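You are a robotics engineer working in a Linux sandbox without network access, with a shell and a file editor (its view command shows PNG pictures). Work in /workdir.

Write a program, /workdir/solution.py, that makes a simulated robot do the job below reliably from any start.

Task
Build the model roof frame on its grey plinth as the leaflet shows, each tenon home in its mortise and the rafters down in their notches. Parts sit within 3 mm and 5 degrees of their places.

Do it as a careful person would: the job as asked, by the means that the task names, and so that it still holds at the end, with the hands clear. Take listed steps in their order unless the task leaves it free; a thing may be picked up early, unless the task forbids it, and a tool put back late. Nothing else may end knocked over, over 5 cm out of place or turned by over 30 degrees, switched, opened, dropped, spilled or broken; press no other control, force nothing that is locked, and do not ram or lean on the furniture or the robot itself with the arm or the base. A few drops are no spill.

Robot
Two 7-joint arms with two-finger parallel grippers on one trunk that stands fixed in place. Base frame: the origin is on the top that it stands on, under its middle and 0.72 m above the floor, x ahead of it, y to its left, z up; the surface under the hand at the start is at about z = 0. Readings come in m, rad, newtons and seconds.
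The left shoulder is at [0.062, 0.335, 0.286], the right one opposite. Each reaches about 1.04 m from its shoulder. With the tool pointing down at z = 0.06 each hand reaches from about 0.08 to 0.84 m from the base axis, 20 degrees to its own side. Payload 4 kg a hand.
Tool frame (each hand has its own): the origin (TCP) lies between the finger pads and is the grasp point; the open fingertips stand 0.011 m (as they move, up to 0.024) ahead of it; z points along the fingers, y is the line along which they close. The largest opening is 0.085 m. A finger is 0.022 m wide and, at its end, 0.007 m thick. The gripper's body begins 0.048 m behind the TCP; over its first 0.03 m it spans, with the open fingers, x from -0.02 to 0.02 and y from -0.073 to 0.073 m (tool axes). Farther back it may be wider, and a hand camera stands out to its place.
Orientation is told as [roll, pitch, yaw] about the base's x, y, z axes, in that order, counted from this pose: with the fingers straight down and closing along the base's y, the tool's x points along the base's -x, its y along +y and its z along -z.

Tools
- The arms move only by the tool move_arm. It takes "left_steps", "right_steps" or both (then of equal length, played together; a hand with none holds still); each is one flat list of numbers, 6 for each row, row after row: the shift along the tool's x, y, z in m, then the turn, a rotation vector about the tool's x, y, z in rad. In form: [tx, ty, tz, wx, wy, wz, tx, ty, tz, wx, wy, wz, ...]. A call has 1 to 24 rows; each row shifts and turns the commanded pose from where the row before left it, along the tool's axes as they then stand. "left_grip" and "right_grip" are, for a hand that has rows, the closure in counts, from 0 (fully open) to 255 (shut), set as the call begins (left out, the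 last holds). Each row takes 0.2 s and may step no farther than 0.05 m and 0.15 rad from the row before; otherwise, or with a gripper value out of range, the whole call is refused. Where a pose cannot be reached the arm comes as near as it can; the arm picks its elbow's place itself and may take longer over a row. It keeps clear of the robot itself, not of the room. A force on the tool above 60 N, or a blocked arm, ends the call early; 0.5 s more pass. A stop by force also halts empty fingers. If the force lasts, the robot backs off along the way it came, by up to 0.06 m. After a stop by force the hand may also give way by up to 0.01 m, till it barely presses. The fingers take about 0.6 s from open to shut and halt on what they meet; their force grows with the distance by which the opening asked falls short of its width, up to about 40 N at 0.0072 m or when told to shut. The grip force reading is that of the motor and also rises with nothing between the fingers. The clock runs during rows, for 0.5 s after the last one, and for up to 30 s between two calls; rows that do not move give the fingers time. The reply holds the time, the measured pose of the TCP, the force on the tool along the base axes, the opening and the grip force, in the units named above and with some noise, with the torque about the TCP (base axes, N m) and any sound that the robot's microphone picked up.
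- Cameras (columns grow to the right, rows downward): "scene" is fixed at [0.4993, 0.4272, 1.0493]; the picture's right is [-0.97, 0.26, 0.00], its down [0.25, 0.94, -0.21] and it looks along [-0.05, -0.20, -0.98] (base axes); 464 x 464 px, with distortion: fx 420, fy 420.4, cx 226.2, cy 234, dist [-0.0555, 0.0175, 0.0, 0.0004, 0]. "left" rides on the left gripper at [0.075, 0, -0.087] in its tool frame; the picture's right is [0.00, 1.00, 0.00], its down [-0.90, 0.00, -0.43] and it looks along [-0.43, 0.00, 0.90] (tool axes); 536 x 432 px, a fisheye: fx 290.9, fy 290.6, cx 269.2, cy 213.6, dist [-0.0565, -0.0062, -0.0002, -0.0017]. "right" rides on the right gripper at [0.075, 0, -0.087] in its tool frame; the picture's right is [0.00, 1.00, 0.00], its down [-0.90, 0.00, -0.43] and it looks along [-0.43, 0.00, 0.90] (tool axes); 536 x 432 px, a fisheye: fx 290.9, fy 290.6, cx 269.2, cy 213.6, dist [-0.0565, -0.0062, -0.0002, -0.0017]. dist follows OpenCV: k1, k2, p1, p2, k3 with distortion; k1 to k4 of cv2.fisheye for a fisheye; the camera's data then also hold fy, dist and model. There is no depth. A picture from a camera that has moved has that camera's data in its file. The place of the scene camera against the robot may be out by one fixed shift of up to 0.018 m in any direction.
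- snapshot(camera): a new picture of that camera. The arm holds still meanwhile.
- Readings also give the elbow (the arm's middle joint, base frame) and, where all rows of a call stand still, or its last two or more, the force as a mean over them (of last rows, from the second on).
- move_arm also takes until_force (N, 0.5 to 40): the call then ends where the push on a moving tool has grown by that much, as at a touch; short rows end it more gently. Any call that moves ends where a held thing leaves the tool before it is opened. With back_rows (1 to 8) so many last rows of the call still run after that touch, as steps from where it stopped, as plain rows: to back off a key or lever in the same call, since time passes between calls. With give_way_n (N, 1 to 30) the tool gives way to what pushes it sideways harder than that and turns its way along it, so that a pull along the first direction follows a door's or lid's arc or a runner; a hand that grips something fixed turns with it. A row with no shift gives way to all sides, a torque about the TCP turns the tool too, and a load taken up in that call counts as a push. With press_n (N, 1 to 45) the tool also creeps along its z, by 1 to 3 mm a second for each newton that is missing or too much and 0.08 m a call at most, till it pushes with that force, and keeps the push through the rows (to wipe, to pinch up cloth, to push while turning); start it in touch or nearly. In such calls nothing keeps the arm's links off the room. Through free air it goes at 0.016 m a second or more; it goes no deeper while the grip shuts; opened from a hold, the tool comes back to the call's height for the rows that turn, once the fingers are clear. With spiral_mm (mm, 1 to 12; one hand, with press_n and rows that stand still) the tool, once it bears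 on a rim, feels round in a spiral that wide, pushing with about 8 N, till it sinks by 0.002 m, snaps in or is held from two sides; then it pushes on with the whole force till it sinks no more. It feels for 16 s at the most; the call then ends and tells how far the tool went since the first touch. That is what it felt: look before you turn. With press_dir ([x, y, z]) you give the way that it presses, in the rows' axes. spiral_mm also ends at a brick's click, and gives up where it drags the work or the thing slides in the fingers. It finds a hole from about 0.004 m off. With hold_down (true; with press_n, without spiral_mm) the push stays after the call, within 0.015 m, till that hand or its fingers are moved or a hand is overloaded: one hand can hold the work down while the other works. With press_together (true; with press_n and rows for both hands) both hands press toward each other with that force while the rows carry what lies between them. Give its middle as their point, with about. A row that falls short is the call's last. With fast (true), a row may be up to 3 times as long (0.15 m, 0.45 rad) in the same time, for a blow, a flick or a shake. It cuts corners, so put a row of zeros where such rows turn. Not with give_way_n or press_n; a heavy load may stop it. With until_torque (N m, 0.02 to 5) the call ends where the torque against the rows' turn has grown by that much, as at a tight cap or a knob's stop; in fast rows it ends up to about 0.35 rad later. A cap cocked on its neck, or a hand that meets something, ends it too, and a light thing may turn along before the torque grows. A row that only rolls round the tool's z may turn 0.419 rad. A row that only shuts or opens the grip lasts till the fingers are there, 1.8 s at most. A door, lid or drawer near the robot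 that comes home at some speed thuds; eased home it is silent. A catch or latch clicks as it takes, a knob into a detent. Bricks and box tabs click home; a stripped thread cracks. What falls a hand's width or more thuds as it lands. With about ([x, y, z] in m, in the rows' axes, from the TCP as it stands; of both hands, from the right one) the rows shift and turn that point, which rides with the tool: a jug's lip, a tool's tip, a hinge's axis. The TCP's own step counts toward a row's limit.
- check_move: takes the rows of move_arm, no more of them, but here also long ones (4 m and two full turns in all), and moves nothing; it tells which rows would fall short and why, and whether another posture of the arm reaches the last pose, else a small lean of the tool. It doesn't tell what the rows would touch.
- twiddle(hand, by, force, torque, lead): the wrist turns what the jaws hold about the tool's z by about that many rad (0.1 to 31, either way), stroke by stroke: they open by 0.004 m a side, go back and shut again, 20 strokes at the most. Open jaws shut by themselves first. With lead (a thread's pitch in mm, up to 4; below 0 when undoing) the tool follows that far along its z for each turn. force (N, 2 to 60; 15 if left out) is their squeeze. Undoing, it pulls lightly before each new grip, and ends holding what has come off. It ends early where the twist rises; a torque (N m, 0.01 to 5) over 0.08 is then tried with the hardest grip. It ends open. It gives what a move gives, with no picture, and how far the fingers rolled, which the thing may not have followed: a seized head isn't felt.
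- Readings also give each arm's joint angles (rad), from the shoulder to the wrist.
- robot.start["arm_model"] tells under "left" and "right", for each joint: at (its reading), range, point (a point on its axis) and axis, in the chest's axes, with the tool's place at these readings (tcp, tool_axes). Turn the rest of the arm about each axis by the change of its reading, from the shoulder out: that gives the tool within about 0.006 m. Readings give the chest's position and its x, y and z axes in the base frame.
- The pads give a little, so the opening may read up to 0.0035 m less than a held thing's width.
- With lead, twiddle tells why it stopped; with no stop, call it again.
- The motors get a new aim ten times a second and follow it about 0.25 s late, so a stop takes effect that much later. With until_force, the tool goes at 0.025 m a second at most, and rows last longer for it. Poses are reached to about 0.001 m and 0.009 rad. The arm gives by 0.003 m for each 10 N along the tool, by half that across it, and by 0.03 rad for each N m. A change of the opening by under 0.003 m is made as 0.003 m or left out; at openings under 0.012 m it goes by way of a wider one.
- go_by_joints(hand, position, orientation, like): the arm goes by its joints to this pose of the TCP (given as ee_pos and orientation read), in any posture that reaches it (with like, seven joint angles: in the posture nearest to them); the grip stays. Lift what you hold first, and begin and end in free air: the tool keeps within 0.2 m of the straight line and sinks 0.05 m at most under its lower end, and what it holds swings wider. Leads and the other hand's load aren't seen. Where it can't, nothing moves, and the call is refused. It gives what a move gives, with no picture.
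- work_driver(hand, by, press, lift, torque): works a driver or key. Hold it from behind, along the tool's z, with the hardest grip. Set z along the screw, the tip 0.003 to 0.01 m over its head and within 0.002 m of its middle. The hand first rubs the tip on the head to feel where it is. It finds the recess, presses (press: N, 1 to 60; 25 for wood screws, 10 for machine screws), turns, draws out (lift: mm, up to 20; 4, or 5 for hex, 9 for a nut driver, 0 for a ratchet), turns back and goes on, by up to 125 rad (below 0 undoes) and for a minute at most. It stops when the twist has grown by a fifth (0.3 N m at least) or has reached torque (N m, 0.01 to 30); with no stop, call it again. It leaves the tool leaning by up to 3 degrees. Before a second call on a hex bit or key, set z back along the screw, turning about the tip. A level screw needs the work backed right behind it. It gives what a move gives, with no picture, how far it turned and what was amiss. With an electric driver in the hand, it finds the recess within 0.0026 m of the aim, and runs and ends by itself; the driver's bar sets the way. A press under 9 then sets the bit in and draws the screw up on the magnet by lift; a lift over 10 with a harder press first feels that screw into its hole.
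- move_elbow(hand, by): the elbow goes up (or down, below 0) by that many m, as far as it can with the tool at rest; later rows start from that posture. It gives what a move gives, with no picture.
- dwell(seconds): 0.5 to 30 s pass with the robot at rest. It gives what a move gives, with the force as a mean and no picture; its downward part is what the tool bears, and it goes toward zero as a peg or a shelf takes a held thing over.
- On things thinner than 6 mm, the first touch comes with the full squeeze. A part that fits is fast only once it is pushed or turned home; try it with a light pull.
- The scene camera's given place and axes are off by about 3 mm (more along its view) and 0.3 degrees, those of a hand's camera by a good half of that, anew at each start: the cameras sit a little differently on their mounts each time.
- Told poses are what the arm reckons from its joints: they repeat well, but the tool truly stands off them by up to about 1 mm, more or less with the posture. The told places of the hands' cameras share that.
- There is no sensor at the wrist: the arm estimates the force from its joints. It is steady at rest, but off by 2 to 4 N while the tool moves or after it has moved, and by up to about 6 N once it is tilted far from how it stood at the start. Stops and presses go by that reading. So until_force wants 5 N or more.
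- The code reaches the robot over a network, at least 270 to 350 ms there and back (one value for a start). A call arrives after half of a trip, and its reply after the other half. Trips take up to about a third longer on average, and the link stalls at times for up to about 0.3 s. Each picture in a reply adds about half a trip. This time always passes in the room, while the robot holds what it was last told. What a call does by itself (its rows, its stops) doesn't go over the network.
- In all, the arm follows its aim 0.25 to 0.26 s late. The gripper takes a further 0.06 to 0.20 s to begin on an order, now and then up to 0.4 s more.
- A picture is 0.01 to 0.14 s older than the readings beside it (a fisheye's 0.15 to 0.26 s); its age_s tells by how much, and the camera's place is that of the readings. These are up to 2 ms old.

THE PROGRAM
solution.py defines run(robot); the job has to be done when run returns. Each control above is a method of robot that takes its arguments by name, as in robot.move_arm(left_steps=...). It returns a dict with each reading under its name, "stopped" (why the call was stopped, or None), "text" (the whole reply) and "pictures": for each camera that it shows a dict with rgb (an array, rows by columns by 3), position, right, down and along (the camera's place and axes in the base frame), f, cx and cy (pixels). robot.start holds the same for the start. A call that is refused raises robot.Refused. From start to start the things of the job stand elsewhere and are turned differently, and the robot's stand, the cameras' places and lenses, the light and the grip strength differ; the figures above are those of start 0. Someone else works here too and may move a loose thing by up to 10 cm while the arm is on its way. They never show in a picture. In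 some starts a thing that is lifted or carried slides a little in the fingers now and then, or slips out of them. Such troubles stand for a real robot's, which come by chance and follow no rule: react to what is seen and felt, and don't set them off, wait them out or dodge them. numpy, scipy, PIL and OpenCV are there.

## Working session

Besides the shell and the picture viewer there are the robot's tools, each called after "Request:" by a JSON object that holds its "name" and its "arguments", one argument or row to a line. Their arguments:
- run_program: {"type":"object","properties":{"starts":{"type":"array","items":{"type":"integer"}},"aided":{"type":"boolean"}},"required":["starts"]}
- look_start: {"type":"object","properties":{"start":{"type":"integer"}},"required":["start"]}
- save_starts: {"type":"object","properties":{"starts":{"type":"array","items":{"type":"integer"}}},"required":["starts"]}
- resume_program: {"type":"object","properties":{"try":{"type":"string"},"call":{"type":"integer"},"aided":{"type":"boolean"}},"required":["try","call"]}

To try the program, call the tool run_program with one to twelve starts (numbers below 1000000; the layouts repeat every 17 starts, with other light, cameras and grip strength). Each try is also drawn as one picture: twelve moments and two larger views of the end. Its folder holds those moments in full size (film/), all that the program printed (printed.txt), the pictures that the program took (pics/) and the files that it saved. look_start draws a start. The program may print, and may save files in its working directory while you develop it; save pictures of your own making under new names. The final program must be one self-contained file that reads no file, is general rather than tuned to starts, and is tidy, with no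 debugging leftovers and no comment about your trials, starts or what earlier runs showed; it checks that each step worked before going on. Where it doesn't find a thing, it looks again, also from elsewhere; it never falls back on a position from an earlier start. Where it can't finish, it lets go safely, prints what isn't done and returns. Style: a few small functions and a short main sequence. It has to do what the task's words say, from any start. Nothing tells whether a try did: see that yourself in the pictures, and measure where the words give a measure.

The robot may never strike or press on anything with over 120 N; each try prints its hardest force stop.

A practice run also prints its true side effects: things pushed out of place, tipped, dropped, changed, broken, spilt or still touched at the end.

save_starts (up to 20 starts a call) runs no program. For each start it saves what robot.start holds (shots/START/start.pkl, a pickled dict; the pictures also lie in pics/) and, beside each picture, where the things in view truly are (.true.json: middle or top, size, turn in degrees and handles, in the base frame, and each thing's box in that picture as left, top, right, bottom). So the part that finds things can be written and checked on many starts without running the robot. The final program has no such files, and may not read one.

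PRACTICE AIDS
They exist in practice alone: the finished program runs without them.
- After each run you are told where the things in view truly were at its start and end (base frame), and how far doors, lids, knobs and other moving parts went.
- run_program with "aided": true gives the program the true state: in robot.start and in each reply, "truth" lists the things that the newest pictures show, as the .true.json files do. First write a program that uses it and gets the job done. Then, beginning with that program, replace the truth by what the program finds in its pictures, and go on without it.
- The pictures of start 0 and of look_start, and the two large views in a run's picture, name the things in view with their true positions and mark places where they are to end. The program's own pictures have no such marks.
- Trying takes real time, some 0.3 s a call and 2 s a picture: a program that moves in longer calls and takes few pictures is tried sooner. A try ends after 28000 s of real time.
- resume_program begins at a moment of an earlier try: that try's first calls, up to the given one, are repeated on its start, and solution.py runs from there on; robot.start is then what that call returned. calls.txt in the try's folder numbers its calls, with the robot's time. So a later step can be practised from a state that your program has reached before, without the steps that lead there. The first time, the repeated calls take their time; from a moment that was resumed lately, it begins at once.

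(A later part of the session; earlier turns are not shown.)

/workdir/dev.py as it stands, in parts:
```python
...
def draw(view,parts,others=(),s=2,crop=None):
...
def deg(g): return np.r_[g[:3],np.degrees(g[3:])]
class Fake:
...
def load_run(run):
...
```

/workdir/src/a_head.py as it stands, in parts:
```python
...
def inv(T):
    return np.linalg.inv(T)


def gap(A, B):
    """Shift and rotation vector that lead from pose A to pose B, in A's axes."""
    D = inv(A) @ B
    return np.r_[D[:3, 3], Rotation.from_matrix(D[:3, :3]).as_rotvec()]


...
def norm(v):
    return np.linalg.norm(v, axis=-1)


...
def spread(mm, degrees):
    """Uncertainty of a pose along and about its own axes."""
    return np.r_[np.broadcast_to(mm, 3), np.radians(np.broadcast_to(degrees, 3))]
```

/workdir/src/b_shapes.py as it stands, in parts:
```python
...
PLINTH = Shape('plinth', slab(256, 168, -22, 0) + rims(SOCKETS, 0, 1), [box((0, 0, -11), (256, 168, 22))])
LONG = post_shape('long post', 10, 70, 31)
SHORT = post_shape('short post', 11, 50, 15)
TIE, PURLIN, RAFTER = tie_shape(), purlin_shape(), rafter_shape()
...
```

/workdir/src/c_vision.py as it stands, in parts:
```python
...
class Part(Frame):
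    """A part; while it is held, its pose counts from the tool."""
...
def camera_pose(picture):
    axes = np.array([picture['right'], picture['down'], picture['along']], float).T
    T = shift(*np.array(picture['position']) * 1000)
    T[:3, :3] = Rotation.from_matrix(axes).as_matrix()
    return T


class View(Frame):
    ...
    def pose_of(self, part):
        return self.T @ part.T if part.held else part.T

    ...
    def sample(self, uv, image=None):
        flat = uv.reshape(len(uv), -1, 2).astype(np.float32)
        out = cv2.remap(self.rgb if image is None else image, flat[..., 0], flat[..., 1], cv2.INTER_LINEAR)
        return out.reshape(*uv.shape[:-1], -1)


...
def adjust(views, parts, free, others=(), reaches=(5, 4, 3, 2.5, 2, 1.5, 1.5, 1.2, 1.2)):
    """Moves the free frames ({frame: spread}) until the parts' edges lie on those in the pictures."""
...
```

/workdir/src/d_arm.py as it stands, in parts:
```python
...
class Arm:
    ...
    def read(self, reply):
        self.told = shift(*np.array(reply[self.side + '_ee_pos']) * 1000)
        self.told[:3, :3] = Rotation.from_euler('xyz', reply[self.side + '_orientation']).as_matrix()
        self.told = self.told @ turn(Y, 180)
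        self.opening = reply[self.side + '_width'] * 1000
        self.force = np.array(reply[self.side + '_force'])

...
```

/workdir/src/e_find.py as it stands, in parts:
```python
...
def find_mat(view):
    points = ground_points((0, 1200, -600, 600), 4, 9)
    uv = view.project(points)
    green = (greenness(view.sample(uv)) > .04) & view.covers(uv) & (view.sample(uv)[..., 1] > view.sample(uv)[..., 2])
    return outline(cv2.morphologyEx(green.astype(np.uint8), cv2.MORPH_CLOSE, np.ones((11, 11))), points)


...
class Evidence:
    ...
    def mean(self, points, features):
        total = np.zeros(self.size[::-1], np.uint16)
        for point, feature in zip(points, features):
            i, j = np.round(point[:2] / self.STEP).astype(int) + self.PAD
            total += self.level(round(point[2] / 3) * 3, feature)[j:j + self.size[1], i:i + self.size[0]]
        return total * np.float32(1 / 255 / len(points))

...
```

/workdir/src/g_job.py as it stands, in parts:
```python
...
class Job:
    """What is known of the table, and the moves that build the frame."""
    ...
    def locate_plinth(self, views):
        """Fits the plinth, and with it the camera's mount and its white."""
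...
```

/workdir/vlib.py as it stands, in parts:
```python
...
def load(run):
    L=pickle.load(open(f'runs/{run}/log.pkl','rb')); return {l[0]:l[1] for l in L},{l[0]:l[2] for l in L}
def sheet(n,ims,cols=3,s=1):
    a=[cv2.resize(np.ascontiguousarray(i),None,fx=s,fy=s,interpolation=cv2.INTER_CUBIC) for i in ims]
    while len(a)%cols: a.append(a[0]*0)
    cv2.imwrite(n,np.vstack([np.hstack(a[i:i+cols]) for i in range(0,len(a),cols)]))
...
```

```bash
cd /workdir && cat > t9.py <<'E'
from dev import *
import time
STATE={}
def setup(run):
    d,arm,V=load_run(run); job=Job(Fake(d['start']))
    for v in V[1:]: v.mount=job.arm.mount
    m=find_mat(V[0]); job.mat,job.mat_size=m[0],np.array(m[1:])
    return d,job,V
SH={s.name:s for s in (PLINTH,LONG,SHORT,TIE,PURLIN,RAFTER)}
def world(v): return [Part(SH[n],T.copy(),h) for n,T,h in v.e['world']]
src=open('src/c_vision.py').read()
if __name__=='__main__':
  for run,ns in (('008_start0',(37,58,79,104,117,119,121)),('008_start2',(29,31,33,35))):
    for g in (1,1.5,2.2,3):
        d,job,V=setup(run)
        V=[v for v in V if v.e['n']<125]
        for v in V: v.rgb=(255*(v.rgb/255)**g*(1.4**(g-1))).astype(np.float32)
        job.locate_plinth(V[1:7]); P=job.plinth; out=[]
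        for v in V[7:]:
            if v.e['n'] not in ns: continue
            W=world(v); old=W[0]
            for p in W[1:]:
                if not p.held: p.T=P.T@inv(old.T)@p.T
            W[0]=P
            B=[p for p in W if p.shape is LONG and (p.held or p.T[0,3]>380)]
            adjust([v],[P]+B,{v:spread(.6,.06),**{p:spread(3,2) for p in B}},W)
            out+=['%.1f'%((inv(P.T)@v.pose_of(p))[2,3]-45.5) for p in B]+['|']
        print(run,g,P.T[:3,3],deg(gap(inv(job.arm.told)@camera_pose(d['start']['pictures']['left']),job.arm.mount.T)),*out)
  d,job,V=setup('008_start0')
  for v in V[1:150:6]: print(v.e['n'],np.degrees(v.e['read']['left_joint angles']).round(),v.e['read']['left_elbow'],v.told[:3,3])
E
python t9.py
```

```text
008_start0 1 [496.8  187.53  31.81] [ 1.22 -0.25  0.16 -0.12  0.09 -0.18] -1.0 -2.3 -1.8 -0.9 | -1.0 -1.4 -0.3 -0.6 | -1.0 -1.4 -0.8 -1.0 |
008_start0 1.5 [496.8  187.53  31.63] [ 1.15 -0.32  0.18 -0.13  0.1  -0.18] -1.0 -1.9 -1.6 -0.8 | -1.0 -1.4 -0.3 -0.6 | -1.0 -1.4 -0.7 -0.9 |Traceback (most recent call last):
  File "/workdir/t9.py", line 18, in <module>
    job.locate_plinth(V[1:7]); P=job.plinth; out=[]
    ~~~~~~~~~~~~~~~~~^^^^^^^^
  File "/workdir/src/g_job.py", line 71, in locate_plinth
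    raise Trouble('the plinth is not clear in the pictures')
dev.Trouble: the plinth is not clear in the pictures
```

```bash
cd /workdir && cat > t10.py <<'E'
from t9 import *
import dev
def fe(view, uv, along, across, reach):
    offsets = np.arange(-np.ceil(reach) - 1.5, np.ceil(reach) + 1.6, .5)
    spots = uv[:, None, None] + offsets[:, None, None] * across[:, None, None] + np.array([-1.5, -.5, .5, 1.5])[:, None] * along[:, None, None]
    profile = view.sample(spots,view.lin).mean(2)
    level=profile.mean((1,2))[:,None]+1
    steps = norm(profile[:, 4:] - profile[:, :-4])/G*(level/255)**(1/G-1)
    before, step, after, offsets = steps[:, :-2], steps[:, 1:-1], steps[:, 2:], offsets[3:-3]
    worth = np.sqrt(step) * (step >= before) * (step > after) * np.exp(-(offsets / reach) ** 2)
    rows, best = np.arange(len(uv)), worth.argmax(1)
    a, b, c = before[rows, best], step[rows, best], after[rows, best]
    fraction = np.clip((c - a) / np.maximum(2 * (2 * b - a - c), 1e-6), -.5, .5)
    return offsets[best] + .5 * fraction, b * (worth[rows, best] > 0)
dev.find_edges=fe
for run in ('008_start0','008_start2'):
    for G in (1,2.2,3.5):
        d,job,V=setup(run)
        V=[v for v in V if v.e['n']<125]
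        for v in V: v.lin=(255*(v.rgb/255)**G).astype(np.float32)
        job.locate_plinth(V[1:7]); P=job.plinth; out=[]
        for v in V[7:]:
            if v.e['n'] not in ((35,38,56,59,77,80,105,119,121) if run[-1]=='0' else (29,31,33,35)): continue
            W=world(v); old=W[0]
            for p in W[1:]:
                if not p.held: p.T=P.T@inv(old.T)@p.T
            W[0]=P
            B=[p for p in W if p.shape is LONG and (p.held or p.T[0,3]>380)]
            adjust([v],[P]+B,{v:spread(.6,.06),**{p:spread(3,2) for p in B}},W)
            out+=['%.1f'%((inv(P.T)@v.pose_of(p))[2,3]-45.5) for p in B]+['|']
        print(run,G,P.T[:3,3],deg(gap(inv(job.arm.told)@camera_pose(d['start']['pictures']['left']),job.arm.mount.T)),*out)
d,job,V=setup('008_start0')
for v in V[1:200:7]: print(v.e['n'],np.degrees(v.e['read']['left_joint angles']).round(),v.e['read']['left_elbow'],v.told[:3,3])
ims=[]
for v in V:
    if v.e['n'] in (27,92,121,130): 
        W=world(v); v.lin=v.rgb; G=1; ims.append(draw(v,[p for p in W if p.held or 380<p.T[0,3]<650 and p.T[1,3]<280],W,3,(170,60,370,330)))
sheet('v/a.png',ims,4,.8)
E
python t10.py
```

```text
008_start0 1 [496.8  187.53  31.81] [ 1.22 -0.25  0.16 -0.12  0.09 -0.18] | 0.1 | -1.0 -1.5 | -1.0 -1.5 -1.2 | -1.0 -1.4 -0.3 -0.6 | -1.0 -1.4 -0.8 -1.0 |
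008_start0 2.2 [496.82 187.53  31.44] [ 1.12 -0.41  0.15 -0.15  0.1  -0.19] | 1.1 | -1.0 -1.5 | -1.0 -1.5 -0.6 | -1.0 -1.6 -0.3 -0.4 | -1.0 -1.4 -0.7 -0.6 |
008_start0 3.5 [496.85 187.51  31.14] [ 1.08 -0.56  0.07 -0.18  0.1  -0.21] | 1.8 | -1.0 -1.5 | -1.0 -1.5 -0.9 | -1.0 -1.7 -0.3 -0.4 | -1.0 -1.4 -0.6 -0.2 |
008_start2 1 [516.2  192.5   31.51] [-0.24 -1.87  0.04  0.04 -0.24 -0.06] 8.9 | 8.7 | 8.1 | 8.5 |
008_start2 2.2 [516.18 192.53  31.5 ] [-0.28 -2.31 -0.84 -0.07 -0.26 -0.02] 10.2 | 10.1 | 10.5 | 10.6 |
008_start2 3.5 [516.18 192.53  31.2 ] [-0.4  -2.57 -1.32 -0.14 -0.25 -0.02] 11.3 | 11.6 | 12.0 | 11.9 |
5 [  48.   -3.   22.  130.    1.   54. -116.] [0.05, 0.35, 0.706] [272.2 231.  209. ]
23 [ 10.  10.  -1. 139.   2.  31.  79.] [0.1329, 0.323, 0.7] [292.9 290.3 121.5]
40 [  1.   6.   3. 136.   0.  38.  95.] [0.1022, 0.335, 0.7049] [293.8 338.  147.1]
61 [ 27.   9.  21. 135.  -6.  47.  -2.] [0.1231, 0.3041, 0.7009] [256.1 290.9 145.8]
82 [ 25.  13.  19. 134.  -7.  54.   1.] [0.1521, 0.2929, 0.695] [219.5 291.1 142.4]
101 [ 32.  41.  14.  91. -17.  70. -10.] [0.2998, 0.1869, 0.601] [418.  133.2 103.7]
121 [ 39.  43.  38.  77. -27.  69. -89.] [0.2889, 0.1499, 0.589] [581.4 149.4 162.2]
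139 [ 38.  45.  36.  80. -28.  64. -87.] [0.3011, 0.148, 0.5778] [581.9 149.4 128.3]
160 [ 38.  45.  36.  80. -28.  64. -88.] [0.3022, 0.1481, 0.5791] [582.  149.5 128.3]
181 [ 39.  46.  37.  80. -29.  64. -87.] [0.301, 0.1451, 0.5771] [582.3 149.6 128.3]
202 [ 39.  46.  37.  80. -29.  64. -87.] [0.3011, 0.1449, 0.577] [582.3 149.6 128.2]
223 [ 39.  46.  37.  80. -29.  64. -87.] [0.3011, 0.1461, 0.5772] [582.3 149.5 128.2]
244 [ 39.  45.  37.  80. -29.  64. -87.] [0.3001, 0.146, 0.578] [582.  149.7 128.4]
265 [ 14.  20.   1. 103.  -1.  56.  69.] [0.203, 0.3011, 0.6811] [460.2 238.4 198.6]
283 [ 10.  39. -10.  79.   7.  62.  70.] [0.32, 0.29, 0.6142] [581.2 187.  160.3]
302 [ 10.  40. -10.  81.   8.  60.  69.] [0.3268, 0.2898, 0.608] [582.  187.3 142.7]
323 [  9.  40. -10.  81.   8.  60.  69.] [0.3268, 0.2921, 0.6089] [581.5 187.4 142.6]
344 [  9.  40. -11.  81.   8.  60.  69.] [0.328, 0.2933, 0.6082] [581.9 187.2 142.6]
365 [  9.  40. -11.  81.   9.  60.  69.] [0.3281, 0.294, 0.6079] [581.9 187.4 142.7]
386 [  9.  40. -12.  81.   9.  60.  68.] [0.329, 0.295, 0.6078] [581.9 187.1 142.7]
407 [  8.  40. -12.  80.  10.  60.  68.] [0.3289, 0.2951, 0.6069] [582.  187.1 142.7]
428 [  8.  27. -17.  94.   8.  60.  54.] [0.2461, 0.31, 0.663] [488.8 180.1 198.6]
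443 [-10.   3. -17. 120.   1.  57.  -7.] [0.0779, 0.339, 0.706] [338.6 295.2 226.6]
458 [-39.  28. -45. 133.  26.  45. -25.] [0.2079, 0.4602, 0.6579] [257.2 352.5  95.7]
474 [-36.  -7. -46. 131.  -6.  53. -96.] [0.0121, 0.304, 0.7031] [263. 270. 206.]
489 [-134.  -34. -130.   93.  -28.   67.  -78.] [0.216, 0.1489, 0.633] [498.9 195.6 195.1]
504 [-163.  -68. -112.   22.  -61.  102.  -85.] [0.4311, 0.199, 0.435] [738.6 214.5 186. ]
519 [-144.  -63. -101.   58.  -62.   95.  102.] [0.359, 0.097, 0.4689] [654.  207.5 185. ]
536 [-121.  -60.  -86.   92.  -60.   92.  116.] [0.2378, 0.0102, 0.493] [499.5 186.7 191.8]
```

View /workdir/v/a.png

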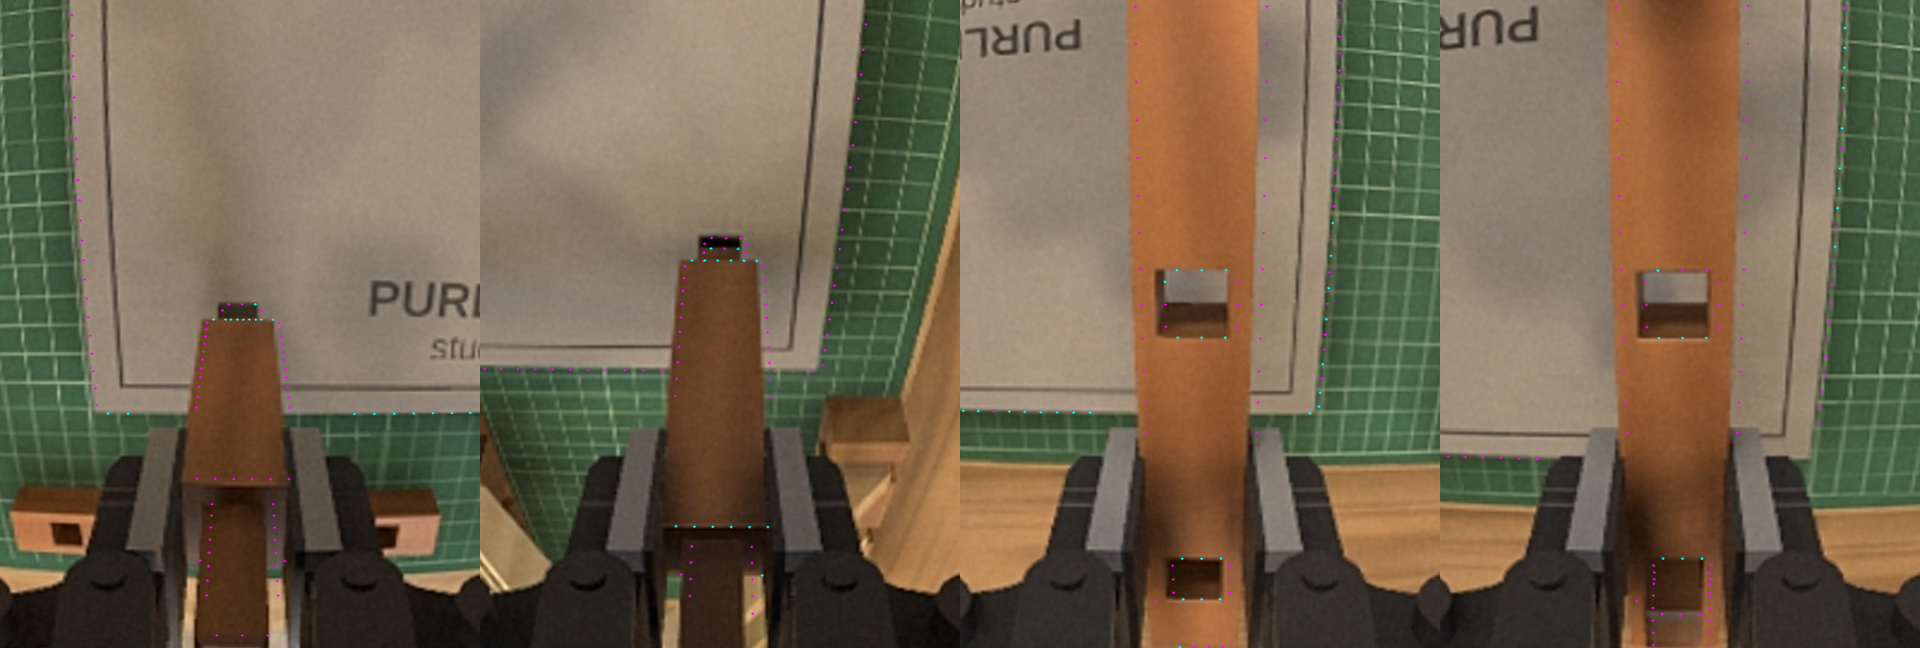

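```bash
cd /workdir && cat > tr.py <<'E'
import pickle,sys,numpy as np
# prints changes of truth over a run
d=pickle.load(open(f'runs/{sys.argv[1]}/log.pkl','rb')); seen=[]
for e in d['log']:
    t=e['truth']
    if not t: continue
    things=t['things'] if isinstance(t,dict) and 'things' in t else t
    if isinstance(things,dict): things=[x for v in things.values() for x in (v['things'] if isinstance(v,dict) else v)]
    for x in things:
        c=np.array(x['centre'])*1000
        if len(sys.argv)>2 and sys.argv[2] not in x['name']: continue
        if not any(n==x['name'] and np.linalg.norm(c-p)<2.5 for n,p in seen):
            seen.append((x['name'],c))
            if e['n']>15: print(e['n'],e['read']['clock'],x['name'],c.round(),x['yaw'],x['tilt'],'tool',np.array(e['read']['left_ee_pos'])*1000)
E
python tr.py 008_start2 plinth; python tr.py 008_start0 plinth;  python tr.py 008_start2 post | head -30; grep -c . runs/008_start2/calls.txt
```

```text
181 228.6 model plinth [532. 194.  20.] 174.0 0 tool [602.7 247.4 128.9]
277 337.8 model plinth [537. 195.  20.] 173.0 0 tool [279.1 220.4 209.5]
297 379.0 model plinth [543. 195.  20.] 171.0 0 tool [605.1 247.6 129. ]
301 383.7 model plinth [547. 195.  20.] 170.0 0 tool [605.1 247.8 116.2]
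674 1131.9 model plinth [573. 170.  20.] 154.0 0 tool [821.2 167.7  85.9]
729 1313.2 model plinth [484. 225.  20.] 171.0 0 tool [452.7 345.8  51.4]
23 43.0 long model post [315. 300.  92.] 177.0 0 tool [314.6 301.  121.9]
25 46.2 long model post [605. 246.  98.] 178.0 0 tool [605.1 246.  128.2]
27 48.2 long model post [605. 246.  91.] 178.0 0 tool [604.3 246.6 121.6]
29 50.4 long model post [606. 246.  87.] 178.0 0 tool [605.5 246.5 116.7]
161 185.3 long model post [604. 245.  76.] 178.0 0 tool [252.4 277.3 210. ]
179 225.4 long model post [317. 348.  92.] 178.0 0 tool [316.6 350.6 122.6]
181 228.6 long model post [626. 239.  76.] 174.0 4 tool [602.7 247.4 128.9]
183 230.5 long model post [602. 245.  91.] 178.0 0 tool [602.2 247.9 122. ]
205 254.3 long model post [629. 238.  76.] 173.0 6 tool [605.5 246.7 121.4]
215 265.1 long model post [604. 243.  90.] 178.0 0 tool [603.7 246.2 120.9]
295 375.4 long model post [268. 305.  92.] 178.0 1 tool [267.7 305.1 120.7]
297 379.0 long model post [642. 235.  77.] 171.0 8 tool [605.1 247.6 129. ]
297 379.0 long model post [605. 248. 100.] 178.0 1 tool [605.1 247.6 129. ]
297 379.0 long model post [626. 242.  87.] 170.0 8 tool [605.1 247.6 129. ]
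301 383.7 long model post [648. 235.  78.] 170.0 9 tool [605.1 247.8 116.2]
309 393.2 long model post [604. 248.  87.] 178.0 2 tool [604.6 248.1 115.8]
318 403.4 long model post [608. 248.  87.] 178.0 3 tool [608.9 248.  115.6]
369 457.6 long model post [645. 234.  76.] 170.0 5 tool [609.9 247.6 115.6]
408 498.7 long model post [628. 240.  87.] 170.0 6 tool [610.  247.5 115.7]
430 525.1 long model post [546. 262.  40.] -93.0 90 tool [298.7 282.6 209. ]
430 525.1 long model post [566. 230.  40.] 63.0 90 tool [298.7 282.6 209. ]
448 563.5 long model post [220. 307.  92.] 179.0 1 tool [224.2 307.2 120.1]
452 569.5 long model post [543. 263.  40.] -81.0 90 tool [610.7 247.6 120.2]
454 571.7 long model post [544. 263.  52.] 168.0 73 tool [610.2 247.1 115.7]
462 580.3 long model post [540. 264.  40.] -98.0 90 tool [609.8 247.1 115.9]
651
```

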